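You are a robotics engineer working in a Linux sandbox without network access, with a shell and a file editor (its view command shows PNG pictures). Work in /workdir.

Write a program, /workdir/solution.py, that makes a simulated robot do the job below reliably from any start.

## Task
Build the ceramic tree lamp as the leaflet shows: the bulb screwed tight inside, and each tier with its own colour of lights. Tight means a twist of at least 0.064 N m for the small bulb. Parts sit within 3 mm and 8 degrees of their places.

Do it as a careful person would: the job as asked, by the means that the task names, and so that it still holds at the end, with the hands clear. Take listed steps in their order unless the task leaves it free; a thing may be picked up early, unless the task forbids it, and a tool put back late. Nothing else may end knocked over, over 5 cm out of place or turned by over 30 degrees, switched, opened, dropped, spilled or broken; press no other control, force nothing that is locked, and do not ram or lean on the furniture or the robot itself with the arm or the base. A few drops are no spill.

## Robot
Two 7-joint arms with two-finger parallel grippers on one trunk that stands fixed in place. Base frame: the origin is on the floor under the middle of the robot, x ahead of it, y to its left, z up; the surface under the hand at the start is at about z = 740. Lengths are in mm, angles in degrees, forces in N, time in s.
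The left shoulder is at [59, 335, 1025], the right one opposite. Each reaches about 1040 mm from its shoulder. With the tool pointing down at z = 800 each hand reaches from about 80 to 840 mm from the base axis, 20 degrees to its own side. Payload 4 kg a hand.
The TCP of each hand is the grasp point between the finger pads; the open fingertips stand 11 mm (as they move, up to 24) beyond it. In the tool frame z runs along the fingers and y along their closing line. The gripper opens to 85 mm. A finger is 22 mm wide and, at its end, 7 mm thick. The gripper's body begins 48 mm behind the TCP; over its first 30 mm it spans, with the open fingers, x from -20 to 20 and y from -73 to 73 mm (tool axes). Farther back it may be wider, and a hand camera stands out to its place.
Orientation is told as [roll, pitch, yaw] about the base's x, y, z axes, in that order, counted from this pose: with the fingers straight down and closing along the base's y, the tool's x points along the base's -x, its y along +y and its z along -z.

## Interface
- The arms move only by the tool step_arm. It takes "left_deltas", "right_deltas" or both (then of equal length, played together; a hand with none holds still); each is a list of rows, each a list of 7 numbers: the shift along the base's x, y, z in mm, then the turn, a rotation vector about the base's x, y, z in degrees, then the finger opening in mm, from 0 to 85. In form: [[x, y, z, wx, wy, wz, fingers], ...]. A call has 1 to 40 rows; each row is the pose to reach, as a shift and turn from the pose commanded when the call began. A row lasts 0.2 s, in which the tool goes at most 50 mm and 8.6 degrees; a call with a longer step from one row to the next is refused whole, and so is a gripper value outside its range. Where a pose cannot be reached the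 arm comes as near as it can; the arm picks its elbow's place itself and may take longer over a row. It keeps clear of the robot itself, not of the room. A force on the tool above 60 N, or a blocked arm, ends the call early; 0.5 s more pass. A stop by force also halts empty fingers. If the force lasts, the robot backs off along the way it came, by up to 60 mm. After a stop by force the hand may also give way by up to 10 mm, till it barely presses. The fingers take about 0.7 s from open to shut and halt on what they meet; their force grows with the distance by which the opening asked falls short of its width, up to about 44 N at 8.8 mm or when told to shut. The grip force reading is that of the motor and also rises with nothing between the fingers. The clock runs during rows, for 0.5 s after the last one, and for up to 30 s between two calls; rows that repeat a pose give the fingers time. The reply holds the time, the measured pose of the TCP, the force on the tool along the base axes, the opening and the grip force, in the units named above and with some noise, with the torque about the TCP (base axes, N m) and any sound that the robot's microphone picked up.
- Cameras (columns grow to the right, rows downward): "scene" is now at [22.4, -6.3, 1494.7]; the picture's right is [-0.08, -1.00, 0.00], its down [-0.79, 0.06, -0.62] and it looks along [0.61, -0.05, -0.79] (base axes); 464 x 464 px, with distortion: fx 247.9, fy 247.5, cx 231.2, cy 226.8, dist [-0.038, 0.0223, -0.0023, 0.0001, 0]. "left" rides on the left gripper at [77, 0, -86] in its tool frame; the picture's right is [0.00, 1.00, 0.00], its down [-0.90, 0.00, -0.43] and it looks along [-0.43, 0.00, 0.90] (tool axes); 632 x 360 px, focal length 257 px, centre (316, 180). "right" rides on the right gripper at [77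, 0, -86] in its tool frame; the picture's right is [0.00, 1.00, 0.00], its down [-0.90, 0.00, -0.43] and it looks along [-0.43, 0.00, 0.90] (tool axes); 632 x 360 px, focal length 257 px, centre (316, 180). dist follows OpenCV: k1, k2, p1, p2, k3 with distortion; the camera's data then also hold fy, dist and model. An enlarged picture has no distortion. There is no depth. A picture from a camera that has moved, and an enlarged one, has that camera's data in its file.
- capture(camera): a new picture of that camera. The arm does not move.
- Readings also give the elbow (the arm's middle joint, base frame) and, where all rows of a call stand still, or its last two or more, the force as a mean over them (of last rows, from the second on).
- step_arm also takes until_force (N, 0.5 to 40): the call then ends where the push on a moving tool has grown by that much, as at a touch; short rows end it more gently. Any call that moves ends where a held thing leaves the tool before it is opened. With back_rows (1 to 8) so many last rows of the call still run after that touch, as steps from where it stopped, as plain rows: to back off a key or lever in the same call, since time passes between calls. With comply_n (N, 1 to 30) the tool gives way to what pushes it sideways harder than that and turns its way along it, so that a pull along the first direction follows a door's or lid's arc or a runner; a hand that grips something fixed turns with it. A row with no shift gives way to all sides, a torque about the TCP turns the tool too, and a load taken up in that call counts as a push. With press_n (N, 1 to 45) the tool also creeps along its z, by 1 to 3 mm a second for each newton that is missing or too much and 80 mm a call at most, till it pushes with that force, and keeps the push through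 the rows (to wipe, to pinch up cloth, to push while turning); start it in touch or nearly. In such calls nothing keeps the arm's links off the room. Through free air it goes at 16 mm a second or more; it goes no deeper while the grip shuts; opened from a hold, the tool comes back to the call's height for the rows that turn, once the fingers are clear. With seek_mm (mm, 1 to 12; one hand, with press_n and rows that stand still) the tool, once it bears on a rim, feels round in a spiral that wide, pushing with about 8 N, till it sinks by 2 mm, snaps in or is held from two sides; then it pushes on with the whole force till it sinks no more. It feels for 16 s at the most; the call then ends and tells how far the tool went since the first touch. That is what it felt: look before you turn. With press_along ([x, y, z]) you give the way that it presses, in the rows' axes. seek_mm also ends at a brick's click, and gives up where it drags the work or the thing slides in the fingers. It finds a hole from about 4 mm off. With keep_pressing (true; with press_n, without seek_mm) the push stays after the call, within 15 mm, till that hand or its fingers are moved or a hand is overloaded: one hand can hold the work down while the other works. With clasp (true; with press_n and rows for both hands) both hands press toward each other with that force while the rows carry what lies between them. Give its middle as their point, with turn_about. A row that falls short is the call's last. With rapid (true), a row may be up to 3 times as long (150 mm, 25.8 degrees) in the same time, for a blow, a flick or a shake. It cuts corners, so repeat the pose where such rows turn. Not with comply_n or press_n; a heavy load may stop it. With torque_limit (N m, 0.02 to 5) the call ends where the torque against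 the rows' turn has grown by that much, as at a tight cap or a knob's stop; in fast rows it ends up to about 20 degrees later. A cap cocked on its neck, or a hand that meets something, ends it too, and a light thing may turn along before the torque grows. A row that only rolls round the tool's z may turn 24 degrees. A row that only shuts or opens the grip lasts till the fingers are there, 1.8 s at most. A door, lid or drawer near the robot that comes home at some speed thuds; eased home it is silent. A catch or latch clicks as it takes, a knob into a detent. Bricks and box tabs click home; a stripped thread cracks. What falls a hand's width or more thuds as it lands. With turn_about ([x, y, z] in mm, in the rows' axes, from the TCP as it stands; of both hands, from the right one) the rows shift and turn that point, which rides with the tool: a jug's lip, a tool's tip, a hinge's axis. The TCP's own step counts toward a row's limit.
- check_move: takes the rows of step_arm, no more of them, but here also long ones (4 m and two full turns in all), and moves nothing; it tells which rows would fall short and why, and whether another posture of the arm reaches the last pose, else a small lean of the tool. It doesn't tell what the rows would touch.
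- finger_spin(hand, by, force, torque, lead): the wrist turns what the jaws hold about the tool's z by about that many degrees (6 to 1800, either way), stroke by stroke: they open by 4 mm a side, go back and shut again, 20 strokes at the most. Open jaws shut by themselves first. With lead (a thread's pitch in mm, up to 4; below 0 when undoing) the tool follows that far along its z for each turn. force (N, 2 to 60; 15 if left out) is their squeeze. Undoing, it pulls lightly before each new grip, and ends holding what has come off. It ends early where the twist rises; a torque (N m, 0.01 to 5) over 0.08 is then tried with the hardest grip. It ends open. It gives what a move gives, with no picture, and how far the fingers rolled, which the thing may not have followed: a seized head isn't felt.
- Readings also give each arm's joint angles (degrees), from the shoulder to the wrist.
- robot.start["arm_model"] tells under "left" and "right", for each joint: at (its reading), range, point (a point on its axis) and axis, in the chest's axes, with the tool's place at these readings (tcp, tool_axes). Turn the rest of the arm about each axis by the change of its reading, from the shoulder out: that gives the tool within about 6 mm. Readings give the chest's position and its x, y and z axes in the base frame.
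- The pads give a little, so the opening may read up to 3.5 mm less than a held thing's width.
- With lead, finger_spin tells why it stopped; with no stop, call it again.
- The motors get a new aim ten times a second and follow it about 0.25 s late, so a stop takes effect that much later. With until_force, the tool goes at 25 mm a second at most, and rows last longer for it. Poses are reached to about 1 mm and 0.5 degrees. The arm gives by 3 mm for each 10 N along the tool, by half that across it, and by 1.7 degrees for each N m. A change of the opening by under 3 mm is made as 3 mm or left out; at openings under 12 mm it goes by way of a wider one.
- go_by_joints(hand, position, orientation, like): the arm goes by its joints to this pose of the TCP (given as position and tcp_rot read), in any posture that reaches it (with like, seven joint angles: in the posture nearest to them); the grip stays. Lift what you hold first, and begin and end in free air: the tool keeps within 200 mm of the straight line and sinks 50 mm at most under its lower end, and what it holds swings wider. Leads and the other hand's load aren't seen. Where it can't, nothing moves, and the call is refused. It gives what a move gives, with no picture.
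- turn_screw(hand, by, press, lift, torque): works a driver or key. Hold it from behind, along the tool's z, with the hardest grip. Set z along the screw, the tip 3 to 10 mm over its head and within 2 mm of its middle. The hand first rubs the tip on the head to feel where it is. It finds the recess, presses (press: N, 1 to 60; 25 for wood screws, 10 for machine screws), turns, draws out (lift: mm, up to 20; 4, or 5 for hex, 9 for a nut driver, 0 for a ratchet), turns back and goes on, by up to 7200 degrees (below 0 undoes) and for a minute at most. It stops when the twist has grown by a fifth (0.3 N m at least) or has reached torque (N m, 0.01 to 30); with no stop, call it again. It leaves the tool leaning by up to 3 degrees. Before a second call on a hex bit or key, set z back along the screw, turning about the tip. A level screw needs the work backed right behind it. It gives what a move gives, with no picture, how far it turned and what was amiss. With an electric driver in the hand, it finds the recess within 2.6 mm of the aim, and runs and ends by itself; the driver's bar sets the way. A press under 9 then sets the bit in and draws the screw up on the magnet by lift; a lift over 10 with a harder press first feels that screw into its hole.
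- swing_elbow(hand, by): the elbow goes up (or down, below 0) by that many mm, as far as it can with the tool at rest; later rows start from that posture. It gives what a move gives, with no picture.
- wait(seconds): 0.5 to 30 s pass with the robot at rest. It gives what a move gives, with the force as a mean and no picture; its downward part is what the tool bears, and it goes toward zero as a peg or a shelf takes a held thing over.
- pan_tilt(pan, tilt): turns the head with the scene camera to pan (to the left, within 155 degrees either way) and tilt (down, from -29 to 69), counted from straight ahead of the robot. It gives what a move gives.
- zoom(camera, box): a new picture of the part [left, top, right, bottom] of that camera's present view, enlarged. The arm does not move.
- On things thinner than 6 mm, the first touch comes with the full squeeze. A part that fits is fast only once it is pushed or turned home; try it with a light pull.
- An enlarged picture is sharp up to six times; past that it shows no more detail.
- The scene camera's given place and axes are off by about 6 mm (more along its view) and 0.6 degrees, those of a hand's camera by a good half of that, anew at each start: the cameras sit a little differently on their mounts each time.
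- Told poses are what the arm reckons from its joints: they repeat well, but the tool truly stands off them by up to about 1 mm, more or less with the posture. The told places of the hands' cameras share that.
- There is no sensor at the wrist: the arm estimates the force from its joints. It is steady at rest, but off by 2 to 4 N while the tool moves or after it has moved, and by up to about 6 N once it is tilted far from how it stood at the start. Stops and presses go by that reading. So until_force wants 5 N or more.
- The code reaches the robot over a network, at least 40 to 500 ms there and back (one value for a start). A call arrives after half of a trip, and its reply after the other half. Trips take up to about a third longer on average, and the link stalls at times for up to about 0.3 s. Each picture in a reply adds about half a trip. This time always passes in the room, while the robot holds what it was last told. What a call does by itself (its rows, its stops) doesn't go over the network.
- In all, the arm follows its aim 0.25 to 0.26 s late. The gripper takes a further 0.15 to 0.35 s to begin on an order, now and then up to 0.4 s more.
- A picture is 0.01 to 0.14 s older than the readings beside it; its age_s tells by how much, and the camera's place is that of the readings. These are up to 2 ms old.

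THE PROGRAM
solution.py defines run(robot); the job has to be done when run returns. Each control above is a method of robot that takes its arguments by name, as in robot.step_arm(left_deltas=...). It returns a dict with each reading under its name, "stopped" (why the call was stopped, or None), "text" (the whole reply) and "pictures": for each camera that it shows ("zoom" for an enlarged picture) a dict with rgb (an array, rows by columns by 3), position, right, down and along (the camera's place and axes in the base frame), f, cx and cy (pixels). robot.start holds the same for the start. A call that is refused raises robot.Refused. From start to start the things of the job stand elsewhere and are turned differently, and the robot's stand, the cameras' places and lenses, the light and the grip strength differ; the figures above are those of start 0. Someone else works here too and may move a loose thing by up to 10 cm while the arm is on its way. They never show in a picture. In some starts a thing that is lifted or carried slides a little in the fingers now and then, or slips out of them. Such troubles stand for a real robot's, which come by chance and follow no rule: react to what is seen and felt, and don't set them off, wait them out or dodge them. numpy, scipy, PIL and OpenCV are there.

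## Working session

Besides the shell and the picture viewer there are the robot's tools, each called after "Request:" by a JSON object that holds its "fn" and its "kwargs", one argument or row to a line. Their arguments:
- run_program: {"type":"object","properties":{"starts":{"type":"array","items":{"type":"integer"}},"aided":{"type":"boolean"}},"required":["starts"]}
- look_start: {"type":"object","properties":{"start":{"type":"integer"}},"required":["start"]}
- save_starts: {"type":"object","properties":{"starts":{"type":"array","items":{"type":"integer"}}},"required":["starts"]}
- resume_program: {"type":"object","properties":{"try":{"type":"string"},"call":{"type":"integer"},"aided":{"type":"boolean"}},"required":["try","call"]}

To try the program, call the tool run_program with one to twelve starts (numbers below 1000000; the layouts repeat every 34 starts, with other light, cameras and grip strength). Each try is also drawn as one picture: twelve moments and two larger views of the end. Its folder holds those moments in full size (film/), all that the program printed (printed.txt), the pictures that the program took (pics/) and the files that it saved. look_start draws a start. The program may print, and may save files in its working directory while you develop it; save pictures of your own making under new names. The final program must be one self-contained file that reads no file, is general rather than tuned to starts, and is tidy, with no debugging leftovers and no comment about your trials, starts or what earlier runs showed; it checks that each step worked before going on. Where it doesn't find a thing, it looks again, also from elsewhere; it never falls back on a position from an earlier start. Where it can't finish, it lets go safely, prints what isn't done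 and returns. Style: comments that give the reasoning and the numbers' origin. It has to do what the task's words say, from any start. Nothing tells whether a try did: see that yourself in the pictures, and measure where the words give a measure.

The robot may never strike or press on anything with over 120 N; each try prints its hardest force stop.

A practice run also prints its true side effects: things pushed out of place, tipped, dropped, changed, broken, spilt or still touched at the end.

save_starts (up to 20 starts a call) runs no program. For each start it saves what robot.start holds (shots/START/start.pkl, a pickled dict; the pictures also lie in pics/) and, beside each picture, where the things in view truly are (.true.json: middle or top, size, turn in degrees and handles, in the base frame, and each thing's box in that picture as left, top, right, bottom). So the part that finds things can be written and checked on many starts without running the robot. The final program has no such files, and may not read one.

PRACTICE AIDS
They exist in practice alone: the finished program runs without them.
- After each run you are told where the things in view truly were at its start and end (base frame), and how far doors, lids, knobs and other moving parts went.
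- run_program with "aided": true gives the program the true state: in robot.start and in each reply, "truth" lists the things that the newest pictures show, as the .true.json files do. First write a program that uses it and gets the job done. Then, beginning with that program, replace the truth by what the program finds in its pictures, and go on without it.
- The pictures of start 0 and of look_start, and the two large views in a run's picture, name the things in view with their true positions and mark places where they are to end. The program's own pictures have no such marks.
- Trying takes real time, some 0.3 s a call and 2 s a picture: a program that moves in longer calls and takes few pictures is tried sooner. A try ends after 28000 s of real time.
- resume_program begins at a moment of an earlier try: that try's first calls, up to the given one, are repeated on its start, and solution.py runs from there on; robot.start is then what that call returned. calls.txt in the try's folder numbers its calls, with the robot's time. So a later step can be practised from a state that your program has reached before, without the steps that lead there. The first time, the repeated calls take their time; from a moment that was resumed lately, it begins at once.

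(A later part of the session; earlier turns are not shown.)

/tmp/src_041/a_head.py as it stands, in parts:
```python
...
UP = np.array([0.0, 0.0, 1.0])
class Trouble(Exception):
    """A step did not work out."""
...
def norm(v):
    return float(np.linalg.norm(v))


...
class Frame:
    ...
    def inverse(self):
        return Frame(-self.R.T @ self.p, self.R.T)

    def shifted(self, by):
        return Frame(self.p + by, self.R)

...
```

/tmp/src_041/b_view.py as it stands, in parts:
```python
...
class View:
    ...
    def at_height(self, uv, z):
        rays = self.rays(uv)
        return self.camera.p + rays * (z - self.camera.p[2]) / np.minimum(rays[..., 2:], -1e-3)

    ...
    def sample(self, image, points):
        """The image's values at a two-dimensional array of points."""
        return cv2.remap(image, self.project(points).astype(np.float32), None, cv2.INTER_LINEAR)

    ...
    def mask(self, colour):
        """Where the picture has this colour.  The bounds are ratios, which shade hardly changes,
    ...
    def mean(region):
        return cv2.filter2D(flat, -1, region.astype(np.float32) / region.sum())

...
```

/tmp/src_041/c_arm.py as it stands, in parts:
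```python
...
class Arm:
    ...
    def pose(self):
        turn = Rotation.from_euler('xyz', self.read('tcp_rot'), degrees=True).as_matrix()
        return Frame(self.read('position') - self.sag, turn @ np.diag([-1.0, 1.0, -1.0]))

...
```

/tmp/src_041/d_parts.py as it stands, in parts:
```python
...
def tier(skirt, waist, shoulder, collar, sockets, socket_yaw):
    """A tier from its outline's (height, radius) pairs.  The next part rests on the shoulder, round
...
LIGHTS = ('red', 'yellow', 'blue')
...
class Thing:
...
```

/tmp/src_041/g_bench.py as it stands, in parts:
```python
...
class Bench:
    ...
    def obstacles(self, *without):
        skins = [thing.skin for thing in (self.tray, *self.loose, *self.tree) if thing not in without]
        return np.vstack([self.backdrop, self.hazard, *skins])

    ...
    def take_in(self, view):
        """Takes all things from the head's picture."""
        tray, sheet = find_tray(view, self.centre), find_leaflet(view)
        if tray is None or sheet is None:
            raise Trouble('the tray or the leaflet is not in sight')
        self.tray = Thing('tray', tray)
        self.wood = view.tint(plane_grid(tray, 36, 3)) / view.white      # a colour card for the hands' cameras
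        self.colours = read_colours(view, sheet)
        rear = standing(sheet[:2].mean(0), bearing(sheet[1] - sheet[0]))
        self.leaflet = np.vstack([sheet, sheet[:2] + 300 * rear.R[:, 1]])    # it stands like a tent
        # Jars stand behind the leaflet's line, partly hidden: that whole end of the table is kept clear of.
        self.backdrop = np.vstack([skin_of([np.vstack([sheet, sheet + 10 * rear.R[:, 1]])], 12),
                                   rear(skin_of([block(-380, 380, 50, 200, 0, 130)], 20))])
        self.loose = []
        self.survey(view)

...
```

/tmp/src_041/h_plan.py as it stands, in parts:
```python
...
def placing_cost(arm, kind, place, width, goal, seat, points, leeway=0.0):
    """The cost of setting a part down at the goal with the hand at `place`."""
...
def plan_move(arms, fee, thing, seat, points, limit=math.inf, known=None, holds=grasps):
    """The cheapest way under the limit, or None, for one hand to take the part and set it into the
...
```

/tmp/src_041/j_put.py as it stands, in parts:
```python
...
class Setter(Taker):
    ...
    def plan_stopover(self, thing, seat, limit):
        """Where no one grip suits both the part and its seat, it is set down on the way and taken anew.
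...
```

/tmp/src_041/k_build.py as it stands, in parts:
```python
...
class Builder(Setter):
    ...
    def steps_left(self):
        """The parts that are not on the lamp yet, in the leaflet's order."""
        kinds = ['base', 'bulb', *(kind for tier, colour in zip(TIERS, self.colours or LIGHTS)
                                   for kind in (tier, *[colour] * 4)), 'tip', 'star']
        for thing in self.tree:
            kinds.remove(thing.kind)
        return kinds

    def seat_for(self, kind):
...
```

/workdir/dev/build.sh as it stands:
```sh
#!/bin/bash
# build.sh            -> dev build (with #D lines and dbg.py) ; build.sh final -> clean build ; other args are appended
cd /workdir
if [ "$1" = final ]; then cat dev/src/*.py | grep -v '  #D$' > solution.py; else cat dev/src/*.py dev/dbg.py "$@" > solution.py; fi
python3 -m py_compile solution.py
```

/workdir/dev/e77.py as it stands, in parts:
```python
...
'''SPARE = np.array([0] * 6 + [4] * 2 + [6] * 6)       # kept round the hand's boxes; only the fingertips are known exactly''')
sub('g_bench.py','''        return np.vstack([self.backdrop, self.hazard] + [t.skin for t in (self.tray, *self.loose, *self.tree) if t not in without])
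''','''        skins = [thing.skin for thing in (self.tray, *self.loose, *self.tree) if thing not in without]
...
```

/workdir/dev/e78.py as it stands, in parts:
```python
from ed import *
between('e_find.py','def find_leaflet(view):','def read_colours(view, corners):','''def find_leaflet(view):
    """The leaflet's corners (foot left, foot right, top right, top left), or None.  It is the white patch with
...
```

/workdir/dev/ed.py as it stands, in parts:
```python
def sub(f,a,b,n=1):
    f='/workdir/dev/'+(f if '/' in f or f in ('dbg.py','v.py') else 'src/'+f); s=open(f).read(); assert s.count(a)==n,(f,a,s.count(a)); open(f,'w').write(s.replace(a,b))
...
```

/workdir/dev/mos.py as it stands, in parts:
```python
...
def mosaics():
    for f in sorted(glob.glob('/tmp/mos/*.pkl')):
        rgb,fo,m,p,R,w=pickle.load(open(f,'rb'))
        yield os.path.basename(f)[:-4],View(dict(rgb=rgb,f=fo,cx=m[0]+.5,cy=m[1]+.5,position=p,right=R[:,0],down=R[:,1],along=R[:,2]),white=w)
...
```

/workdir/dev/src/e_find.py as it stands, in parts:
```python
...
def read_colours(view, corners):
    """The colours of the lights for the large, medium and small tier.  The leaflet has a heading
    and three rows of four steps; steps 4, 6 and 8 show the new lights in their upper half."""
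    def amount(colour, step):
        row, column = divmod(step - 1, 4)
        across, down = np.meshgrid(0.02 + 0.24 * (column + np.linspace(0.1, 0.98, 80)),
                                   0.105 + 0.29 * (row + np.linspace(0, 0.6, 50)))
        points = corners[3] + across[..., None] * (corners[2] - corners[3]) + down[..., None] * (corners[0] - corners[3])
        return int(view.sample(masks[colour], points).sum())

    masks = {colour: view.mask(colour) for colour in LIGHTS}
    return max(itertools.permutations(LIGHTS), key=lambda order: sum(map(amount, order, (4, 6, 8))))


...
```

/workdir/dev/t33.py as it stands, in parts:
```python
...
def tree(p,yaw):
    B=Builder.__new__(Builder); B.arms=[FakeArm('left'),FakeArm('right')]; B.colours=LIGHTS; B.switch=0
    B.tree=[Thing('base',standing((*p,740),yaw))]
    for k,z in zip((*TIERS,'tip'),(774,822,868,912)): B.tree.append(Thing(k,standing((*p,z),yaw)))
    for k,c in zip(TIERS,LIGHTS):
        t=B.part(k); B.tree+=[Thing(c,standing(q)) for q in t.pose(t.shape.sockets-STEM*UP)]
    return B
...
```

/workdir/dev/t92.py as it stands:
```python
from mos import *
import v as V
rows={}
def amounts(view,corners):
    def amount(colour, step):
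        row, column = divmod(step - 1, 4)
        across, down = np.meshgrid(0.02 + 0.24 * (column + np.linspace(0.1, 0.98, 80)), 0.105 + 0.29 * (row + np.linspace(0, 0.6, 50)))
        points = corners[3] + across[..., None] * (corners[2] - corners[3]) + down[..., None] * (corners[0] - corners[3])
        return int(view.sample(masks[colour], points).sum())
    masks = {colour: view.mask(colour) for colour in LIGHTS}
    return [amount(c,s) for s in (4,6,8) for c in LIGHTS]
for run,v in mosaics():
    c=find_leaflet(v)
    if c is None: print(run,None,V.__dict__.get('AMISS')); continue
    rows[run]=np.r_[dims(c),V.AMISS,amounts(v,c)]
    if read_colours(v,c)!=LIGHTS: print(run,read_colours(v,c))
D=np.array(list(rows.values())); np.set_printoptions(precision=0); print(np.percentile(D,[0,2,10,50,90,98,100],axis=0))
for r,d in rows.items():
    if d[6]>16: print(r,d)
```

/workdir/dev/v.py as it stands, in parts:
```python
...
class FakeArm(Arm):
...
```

```bash
cd /workdir/dev; cat > e79.py <<'EOF'
from ed import *
sub('e_find.py','''    """The colours of the lights for the large, medium and small tier.  The leaflet has a heading
    and three rows of four steps; steps 4, 6 and 8 show the new lights in their upper half."""''',
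'''    """The colours of the lights for the large, medium and small tier, or None.  The leaflet has a heading and three
    rows of four steps; steps 4, 6 and 8 show the new lights in their upper half, which they fill to over a hundredth."""''')
sub('e_find.py','''        return int(view.sample(masks[colour], points).sum())

    masks = {colour: view.mask(colour) for colour in LIGHTS}
    return max(itertools.permutations(LIGHTS), key=lambda order: sum(map(amount, order, (4, 6, 8))))''',
'''        return view.sample(masks[colour], points).mean()

    masks = {colour: view.mask(colour) for colour in LIGHTS}
    order = max(itertools.permutations(LIGHTS), key=lambda order: sum(map(amount, order, (4, 6, 8))))
    return order if min(map(amount, order, (4, 6, 8))) > 0.005 else None''')
sub('g_bench.py','''        self.colours = read_colours(view, sheet)
''','''        self.colours = read_colours(view, sheet)
        if self.colours is None:
            raise Trouble('the leaflet cannot be read')
''')
EOF
python3 e79.py; cat mos.py; python3 t92.py 2>&1 | tail -15; cat ../runs/041_start444/printed.txt | head -30; grep -n "colours" src/*.py | head -20
```

```text
from v import *
import os
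def mosaics():
    for f in sorted(glob.glob('/tmp/mos/*.pkl')):
        rgb,fo,m,p,R,w=pickle.load(open(f,'rb'))
        yield os.path.basename(f)[:-4],View(dict(rgb=rgb,f=fo,cx=m[0]+.5,cy=m[1]+.5,position=p,right=R[:,0],down=R[:,1],along=R[:,2]),white=w)
def dims(c):
    a,u=c[1]-c[0],c[3]-c[0]
    return np.array([norm(a),norm(c[2]-c[3]),norm(u),norm(c[2]-c[1]),angle_between(a,u)-90,angle_between(u,UP)])
[[413. 413. 295. 295.  -1.  30.   0.  75.   0.   0.   0.  49.   0.   0.   0. 117.]
 [415. 413. 296. 296.  -0.  30.   1.  79.   0.   0.   0.  56.   0.   0.   0. 122.]
 [417. 417. 298. 298.  -0.  30.   1.  87.   0.   0.   0.  60.   0.   1.   0. 127.]
 [423. 423. 302. 302.   0.  30.   3. 103.   0.   0.   2.  74.   0.   2.   0. 140.]
 [429. 430. 306. 306.   0.  30.   6. 119.   0.   0.   3.  89.   0.   4.   0. 154.]
 [432. 433. 308. 309.   1.  30.   8. 125.   0.   0.   4.  95.   0.   6.   0. 161.]
 [439. 440. 312. 311.   1.  30.  11. 131.   0.   0.   5.  95.   0.   7.   0. 162.]]
Trying again: no hand can bring the red light to its place.
Trying again: no hand can bring the red light to its place.
Trying again: no hand can bring the red light to its place.
Trying again: no hand can bring the red light to its place.
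Trying again: no hand can bring the red light to its place.
Trying again: no hand can bring the red light to its place.
Trying again: no hand can bring the red light to its place.
Trying again: no hand can bring the red light to its place.
Trying again: no hand can bring the red light to its place.
Given up: no hand can bring the red light to its place.  Not on the lamp: red light, tip, star.
src/b_view.py:78:        """Bright for white and for wood, dark for holes and strong colours."""
src/b_view.py:89:        and lie midway between the parts' colours and those of the table and the tray."""
src/e_find.py:51:def read_colours(view, corners):
src/e_find.py:52:    """The colours of the lights for the large, medium and small tier, or None.  The leaflet has a heading and three
src/g_bench.py:18:        self.colours = None                 # of the lights, for each tier from the bottom up
src/g_bench.py:123:        self.colours = read_colours(view, sheet)
src/g_bench.py:124:        if self.colours is None:
src/k_build.py:18:        kinds = ['base', 'bulb', *(kind for tier, colour in zip(TIERS, self.colours or LIGHTS)
src/k_build.py:32:            tier = self.part(TIERS[self.colours.index(kind)])
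src/k_build.py:156:        lights = [thing for thing in self.tree if thing.kind == self.colours[TIERS.index(tier.kind)]]
src/k_build.py:246:            say('ready', self.colours, [str(t) for t in self.loose if t.pose.tilt > 20], len(self.loose))  #D
```

```bash
cd /workdir/dev; python3 ends.py 041; cat src/i_hands.py
```

```text
# ---------------------------------------------------------------- taking parts

class Taker(Bench):
    def __init__(self, robot):
        super().__init__(robot)
        self.failures = []                  # (arm, pose) where taking or placing has failed in the present step

    def fee(self, arm, pose):
        """Changing arms and calibrating a camera take time; what failed is likely to fail again."""
        alike = sum(arm is other and norm(pose.p - failed.p) < 15 and norm(pose.R - failed.R) < 0.7
                    for other, failed in self.failures)
        return 0.35 * (arm is not self.busy) + 0.75 * (arm.white is None) + 2 * alike

    def nearest_arm(self, place):
        return max(self.arms, key=lambda arm: arm.slack(tool_pose(place, arm.outward(place))) + 15 * (arm is self.busy))

    def look_at(self, arm, targets, frame=None, distance=170.0, skip=0):
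        """Goes where the targets are in view and takes a picture that shows the points `frame`."""
        if arm.white is None:
            self.calibrate(arm)
        for pose in itertools.islice(vantages(arm, targets, self.obstacles(), distance), 3 * skip, 3 * skip + 4):
            try:
                self.travel(arm, pose)
            except NoWay:
                continue
            arm.rest()
            return arm.look(targets if frame is None else frame)
        raise NoWay(f'the {arm.side} hand finds no place to look from')

    def refit(self, view, thing):
        """Corrects a loose part's pose by a picture.  Tells whether the part was seen well enough."""
        if thing.aslant:
            thing.pose, count = fit_by_holes([view], thing, np.eye(3), np.array([3.0, 3, 3, 4, 4, 4]))
            self.last_refit = count  #D
            return count >= min(2, len(thing.shape.holes))
        mask = self.mask_for(view, thing.shape.colour, thing)
        fitted, overlap = fit_on_level(view, mask, thing)
        if 0.2 < overlap < 0.75 and thing.kind in ('star', *LIGHTS):        # it may have fallen, or lie otherwise
            other, better = identify(view, mask, view.project(fitted.middle), [thing.kind], self.tray.pose)
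            if other.lying and better > max(0.78, overlap + 0.1) and view.shows(other.skin).all():
                fitted, overlap = other, better
        seen = overlap > 0.55 and view.shows(fitted.middle)
        exact = fit_exactly(view, fitted if seen else thing, 10)
        self.last_refit = (overlap, exact is not None)  #D
        pose = exact or (fitted.pose if seen and thing.kind in ('star', *LIGHTS) else None)
        thing.pose = pose or thing.pose
        return pose is not None

    def measure(self, arm, thing):
        """Looks at the part's neighbours, then closely at the part.  Any of them may have been moved."""
        arm.rest()
        view = arm.look()
        for other in self.loose:
            if other.kind in LIGHTS and norm(other.middle - thing.middle) < 120:
                self.refit(view, other)
        rec('wide', arm, view, self, self.loose)  #D
        if not self.failures[:-1] and any(norm(other.middle - thing.middle) < 70 + other.shape.radius
                                          for colour in ('green', *LIGHTS) for other in self.strangers(view, colour, STOCK)):
            raise Trouble(f'something has been moved near the {thing}')
        view = arm.look(thing.surroundings)
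        before = thing.pose  #D
        if not self.refit(view, thing):
            rec('unseen', arm, view, self, [thing], self.last_refit)  #D
            self.loose.remove(thing)
            raise Trouble(f'the {thing} is not where it was')
        rec('close', arm, view, self, [thing], self.last_refit, thing.pose.p - before.p, wrap(thing.pose.yaw - before.yaw))  #D

    def find_tier(self, arm, lost):
        """Looks down from several sides for a tier that has slipped out.  Returns its pose, or None."""
        top, views = lost.pose((lost.shape.height + 15) * UP), []
        for pose in vantages(arm, top + circle(50, count=4), self.obstacles(), 170):
            if all(angle_between(arm.camera(pose).p - top, view.camera.p - top) > 16 for view in views):
                with contextlib.suppress(NoWay):
                    self.travel(arm, pose)
                    arm.rest()
                    views.append(arm.look(lost.pose.p + circle(lost.shape.radius + 60)))
                    whites, greens = ([self.mask_for(view, colour) for view in views] for colour in ('shaded white', 'green'))
                    found = fit_tier_in_space(views, whites, greens, lost.kind, lost.pose.p)
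                    rec('space', arm, views[-1], self, [Thing(lost.kind, found)] if found else [], lost.pose.p, found and (found.p, found.tilt))  #D
                    if found or len(views) == 6:
                        return found
        return None

    def at_hand(self, kind):
        """The loose parts of a kind.  If none is known, a hand looks from above
        where the head can't see: first behind the lamp, then all round."""
        middle = self.tree[0].pose.p if self.tree else self.centre
        for far, way in itertools.product((140, 280), (0, 60, -60, 120, -120, 180)):
            spot = middle + far * heading(bearing(middle) + way)
            on_table = np.all(self.table[:, :2] @ spot[:2] + self.table[:, 2] < 40)
            if on_table and all(thing.kind != kind for thing in self.loose):
                with contextlib.suppress(NoWay):
                    view = self.look_at(self.nearest_arm(spot + 100 * UP), [spot], spot + circle(160), distance=250)
                    self.discover(view)
                    rec('search', self.busy, view, self, self.loose, len(self.loose))  #D
        things = [thing for thing in self.loose if thing.kind == kind]
        if not things:
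            raise Trouble(f'no {Thing(kind, None)} is in sight')
        return things

    def take(self, plan):
        """Goes to the part, measures it, takes it and lifts it."""
        arm, thing = plan.arm, plan.thing
        hand = thing.pose.inverse() * plan.grasp
        say('take', thing, arm.side, plan.cost, np.array(attitude(plan.grasp)), plan.grasp.p, plan.width, plan.spread)  #D
        if arm.white is None:
            self.calibrate(arm)
        self.failures.append((arm, plan.grasp))
        arm.grip = min(85.0, plan.width + plan.spread)
        self.travel(arm, plan.grasp.shifted(-STANDOFF * plan.grasp.R[:, 2]))
        self.measure(arm, thing)
        grasp = thing.pose * hand
        back = -grasp.R[:, 2]
        if norm(grasp.p - plan.grasp.p) > 12 or norm(grasp.R - plan.grasp.R) > 0.3 or strain(
                arm, [grasp, grasp.shifted(20 * back)], arm.grip, self.obstacles(thing), leeway=1) == math.inf:
            raise NoWay(f'the grip on the {thing} has to be chosen anew')
        arm.follow(arm.line(grasp.shifted(0.8 * STANDOFF * back), 10))
        if arm.step(arm.line(grasp.shifted(8 * back), 5) + [grasp.shifted(k * back) for k in (5, 2.5, 0)], until_force=10):
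            say(txt(self))  #D
            arm.back_off()
            raise Trouble(f'the fingers met something on their way to the {thing}')
        arm.fingers(0.0)
        pinched = thing.kind in LIGHTS and thing.lying
        if not (thing.shape.width if pinched else plan.width) - 4 < arm.opening < plan.width + 4:
            say(txt(self))  #D
            arm.fingers(min(85.0, plan.width + plan.spread))
            arm.back_off()
            raise Trouble(f'the fingers did not close on the {thing}')
        self.failures.pop()
        self.loose.remove(thing)
        if thing.kind == 'star' and not thing.lying:            # the pads turn its faces to lie on them
            thing.pose = standing(thing.pose.p, arm.pose.yaw)
        if pinched and arm.opening < thing.shape.width + 4:
            skew = wrap(attitude(arm.pose)[0] - bearing(thing.pose.R[:, 2]), 180)
            thing.pose = nudged(thing, np.eye(3), np.array([0, 0, 0, 0, 0, skew]))
        arm.load = Thing(thing.kind, arm.pose.inverse() * thing.pose)
        self.check_load(arm, carried=False)
        arm.follow(arm.line(arm.aim.shifted(lift(thing, grasp)), 8))

    def check_load(self, arm, carried, also=()):
        """Measures how the part sits in the fingers, in a picture that also shows the points given.
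        One picture can't tell a shift ahead from a slide downward: a part that still stands on
        the table can only be off ahead, and one that has been carried may have slid, before or after it was turned."""
        arm.rest()
        arm.check_grip()
        held, axes = arm.held, about('z', attitude(arm.pose)[0])
        view = arm.look(np.vstack([held.surroundings, *also]))
        if not carried:
            arm.lift_axes = arm.pose.R.T @ axes
        if held.shape.holes is not None:
            spread = (0.3, 0.3, 1.5, 0.3, 2, 0.5) if carried else (1.5, 2, 0.1, 0.3, 0.5, 2)
            pose, fit = fit_by_holes([view], held, axes, np.array(spread))
        else:
            shifts = [(0, 0), (-1.2, 1.2), (-14, 1.5)] if carried else [(-2.4, 2.4), (-2.1, 2.1), (0, 0)]
            ahead = 12 * carried
            aside = ahead * (held.kind in LIGHTS)       # a light tapers, so it can also lean towards a pad
            ranges, lifted = shifts + [(-aside, aside), (-ahead, ahead), (0, 0)], arm.pose.R @ arm.lift_axes
            ways = [axes, lifted] if angle_between(lifted[:, 2], UP) > 20 else [axes]
            pose, fit = max((fit_by_edges(view, held, way, ranges) for way in ways), key=lambda fitted: fitted[1])
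        rec('hover' if carried else 'gripped', arm, view, self, [Thing(held.kind, pose)], fit, axes.T @ (pose.p - held.pose.p), axes.T @ Rotation.from_matrix(pose.R @ held.pose.R.T).as_rotvec(degrees=True), arm.opening)  #D
        if fit > 0.45:
            arm.load.pose = arm.pose.inverse() * pose
        return view
```

View /workdir/dev/z.png

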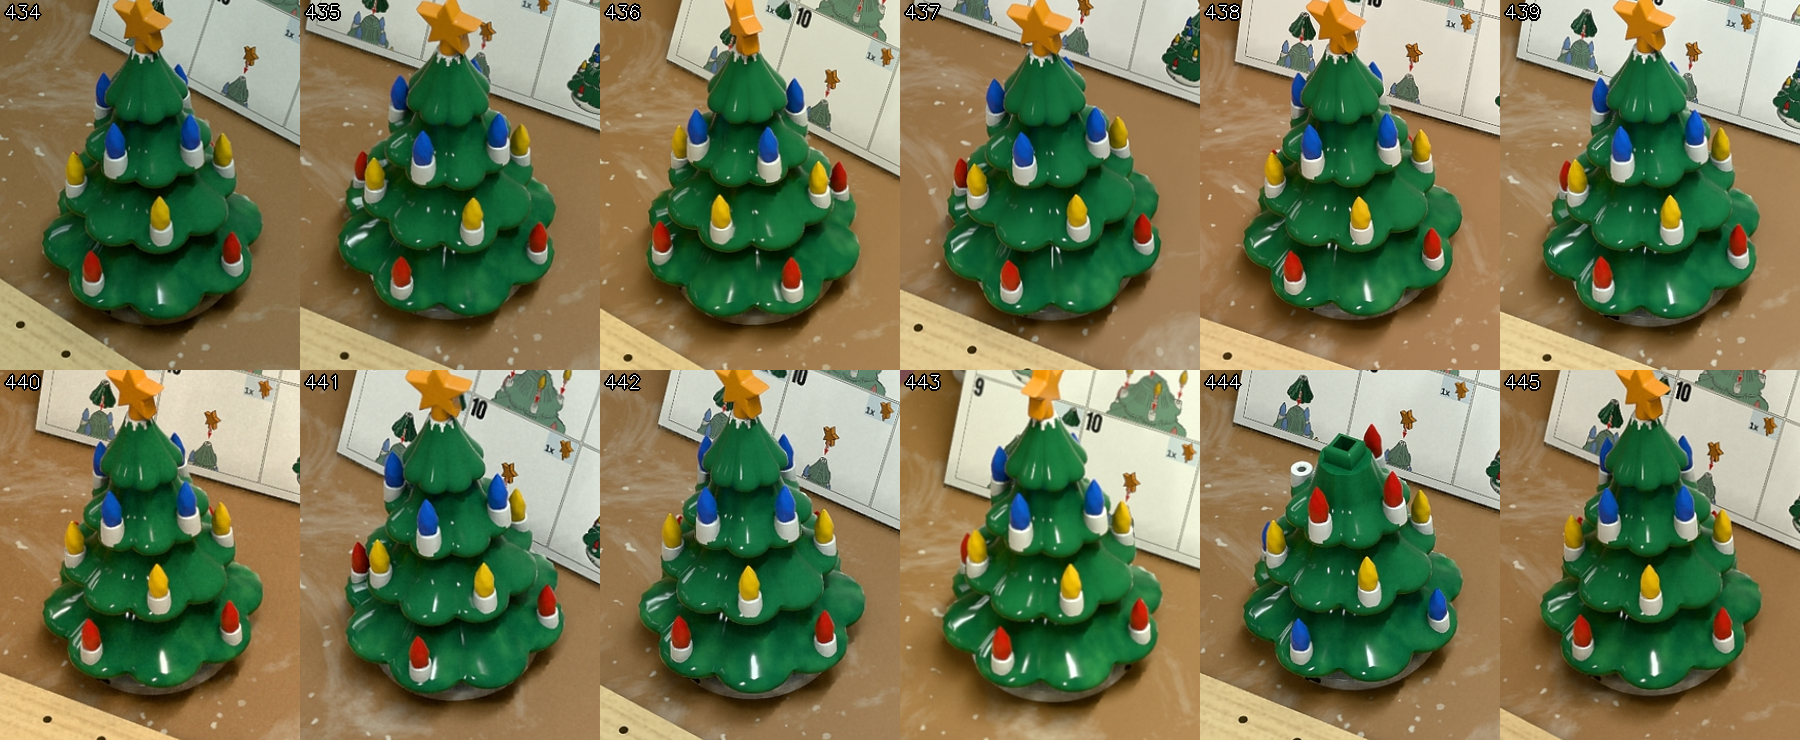

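```bash
cd /workdir/dev; cat > t93.py <<'EOF'
from mos import *
import v as V, time
V.say=lambda *a:None
def builder(view):
    B=Builder.__new__(Builder); B.arms=[FakeArm('left'),FakeArm('right')]; B.failures=[]; B.busy=None; B.hazard=np.zeros((0,3))
    B.tree=[];B.loose=[];B.centre=view.at_height(view.size/2,790); B.switch=0
    B.take_in(view)
    B.table=ConvexHull(np.vstack([B.leaflet[:2],*B.tray.pieces,*(t.pose.p for t in B.loose)])[:,:2]).equations
    return B
def simulate(B,colours=None):
    if colours: B.colours=colours
    out=[]
    b=[t for t in B.loose if t.kind=='base'][0]; B.loose.remove(b); B.tree.append(b)
    for kind in B.steps_left():
        seat=B.seat_for(kind); things=[t for t in B.loose if t.kind==kind]
        if not things: out.append(f'{kind}:unseen'); B.tree.append(Thing(kind,seat.poses[0])); continue
        if kind=='bulb': B.loose.remove(things[0]); B.tree.append(Thing(kind,seat.poses[0].shifted(-7*UP))); continue
        best=None
        for t in sorted(things,key=lambda t:norm(t.middle-seat.poses[0].p)):
            best=plan_move(B.arms,B.fee,t,seat,B.obstacles(t),best.cost if best else math.inf) or best
        if best is None:
            so=next(filter(None,(B.plan_stopover(t,seat,math.inf) for t in things)),None)
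            out.append(f'{kind}:{"stop%.1f"%so[0].cost if so else "NONE"}@{things[0].pose.p.round()}'); t=so[0].thing if so else things[0]; goal=seat.poses[0]
        else:
            t=best.thing; hand=t.pose.inverse()*best.grasp; pts=B.obstacles(t); B.busy=best.arm
            goal=min(seat.poses,key=lambda g:placing_cost(best.arm,kind,g*hand,best.width,g,seat,pts))
            if best.cost>7: out.append(f'{kind}:{best.cost:.1f}')
        B.loose.remove(t); B.tree.append(Thing(kind,goal))
    return out
if __name__=='__main__':
    for run,v in mosaics():
        if sys.argv[1] in run:
            t0=time.time(); B=builder(v); print(run,B.colours,len(B.loose),simulate(B),round(time.time()-t0),flush=True)
            if '444' in run: print(simulate(builder(v),('blue','yellow','red')))
EOF
python3 t93.py 444
```

```text
041_start444 ('red', 'yellow', 'blue') 19 [] 28
['red:NONE@[ 804. -201.  740.]']
```

```bash
cd /workdir/dev; cat > t94.py <<'EOF'
from t93 import *
import re
last={}
for f in sorted(glob.glob('/tmp/mos/*.pkl')):
    n=os.path.basename(f)[:-4]; last[int(n.split('start')[1])%34]=n
k=int(sys.argv[1]); want={n for l,n in last.items() if l%2==k}
if k==0: print(sorted(last))
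for run,v in mosaics():
    if run in want:
        t0=time.time(); B=builder(v); print(run,int(run.split('start')[1])%34,len(B.loose),simulate(B),round(time.time()-t0),flush=True)
EOF
export OMP_NUM_THREADS=1 OPENBLAS_NUM_THREADS=1; (python3 t94.py 0 > /tmp/s0.txt 2>&1 & python3 t94.py 1 > /tmp/s1.txt 2>&1; wait); cat /tmp/s0.txt /tmp/s1.txt
```

```text
Still running in the background as job /tmp/bash_jobs.1000/6545930c90b9 (pid 13482).
```

```bash
cat /tmp/s0.txt /tmp/s1.txt
```

```text
[0, 1, 2, 3, 4, 5, 6, 7, 8, 9, 10, 11, 12, 13, 14, 15, 16, 17, 18, 19, 20, 21, 22, 23, 24, 25, 26, 27, 28, 29, 30, 31, 32, 33]
036_start412 4 19 [] 39
036_start414 6 19 ['blue:11.5'] 29
036_start416 8 19 [] 35
036_start418 10 19 [] 37
036_start420 12 19 [] 33
038_start422 14 19 ['yellow:stop6.3@[877. 135. 740.]'] 43
038_start424 16 19 [] 37
038_start426 18 19 [] 41
038_start428 20 19 [] 36
038_start430 22 19 [] 38
038_start432 24 19 [] 30
041_start434 26 19 ['yellow:stop6.2@[883. 174. 740.]', 'blue:11.2'] 38
041_start436 28 19 ['yellow:13.0', 'blue:8.5', 'blue:stop4.1@[ 708. -176.  740.]'] 54
041_start438 30 19 [] 32
041_start440 32 19 ['red:9.5'] 39
041_start442 0 19 ['red:9.2', 'blue:8.0'] 32
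041_start444 2 19 [] 28
036_start413 5 19 [] 33
036_start415 7 19 ['blue:stop1.8@[737.  37. 740.]'] 29
036_start417 9 19 ['yellow:7.3'] 35
036_start419 11 19 [] 27
036_start421 13 19 [] 30
038_start423 15 19 ['yellow:stop0.7@[734. 297. 740.]', 'blue:12.8', 'blue:stop1.2@[731.  91. 740.]'] 42
038_start425 17 19 ['yellow:7.9', 'blue:10.3'] 33
038_start427 19 19 ['blue:15.5'] 30
038_start429 21 19 [] 29
038_start431 23 19 [] 25
038_start433 25 19 [] 41
041_start435 27 19 [] 39
041_start437 29 19 ['yellow:11.7'] 46
041_start439 31 19 ['red:7.1'] 27
041_start441 33 19 ['yellow:10.5', 'blue:stop0.2@[669. 187. 740.]'] 42
041_start443 1 19 ['blue:stop1.7@[765. 110. 740.]', 'blue:stop0.7@[699. 128. 740.]'] 44
041_start445 3 19 ['yellow:8.5', 'blue:stop2.2@[699. 140. 740.]'] 51
```

```bash
cd /workdir; dev/build.sh final; python3 -m pyflakes solution.py 2>/dev/null | head; grep -n "#D\|AMISS\|say(\|rec(" solution.py | head; awk 'length>135' solution.py | wc -l; wc -l solution.py; cp solution.py dev/final_042.py; cp -r dev/src /tmp/src_042
```

```text
0
2251 solution.py
```

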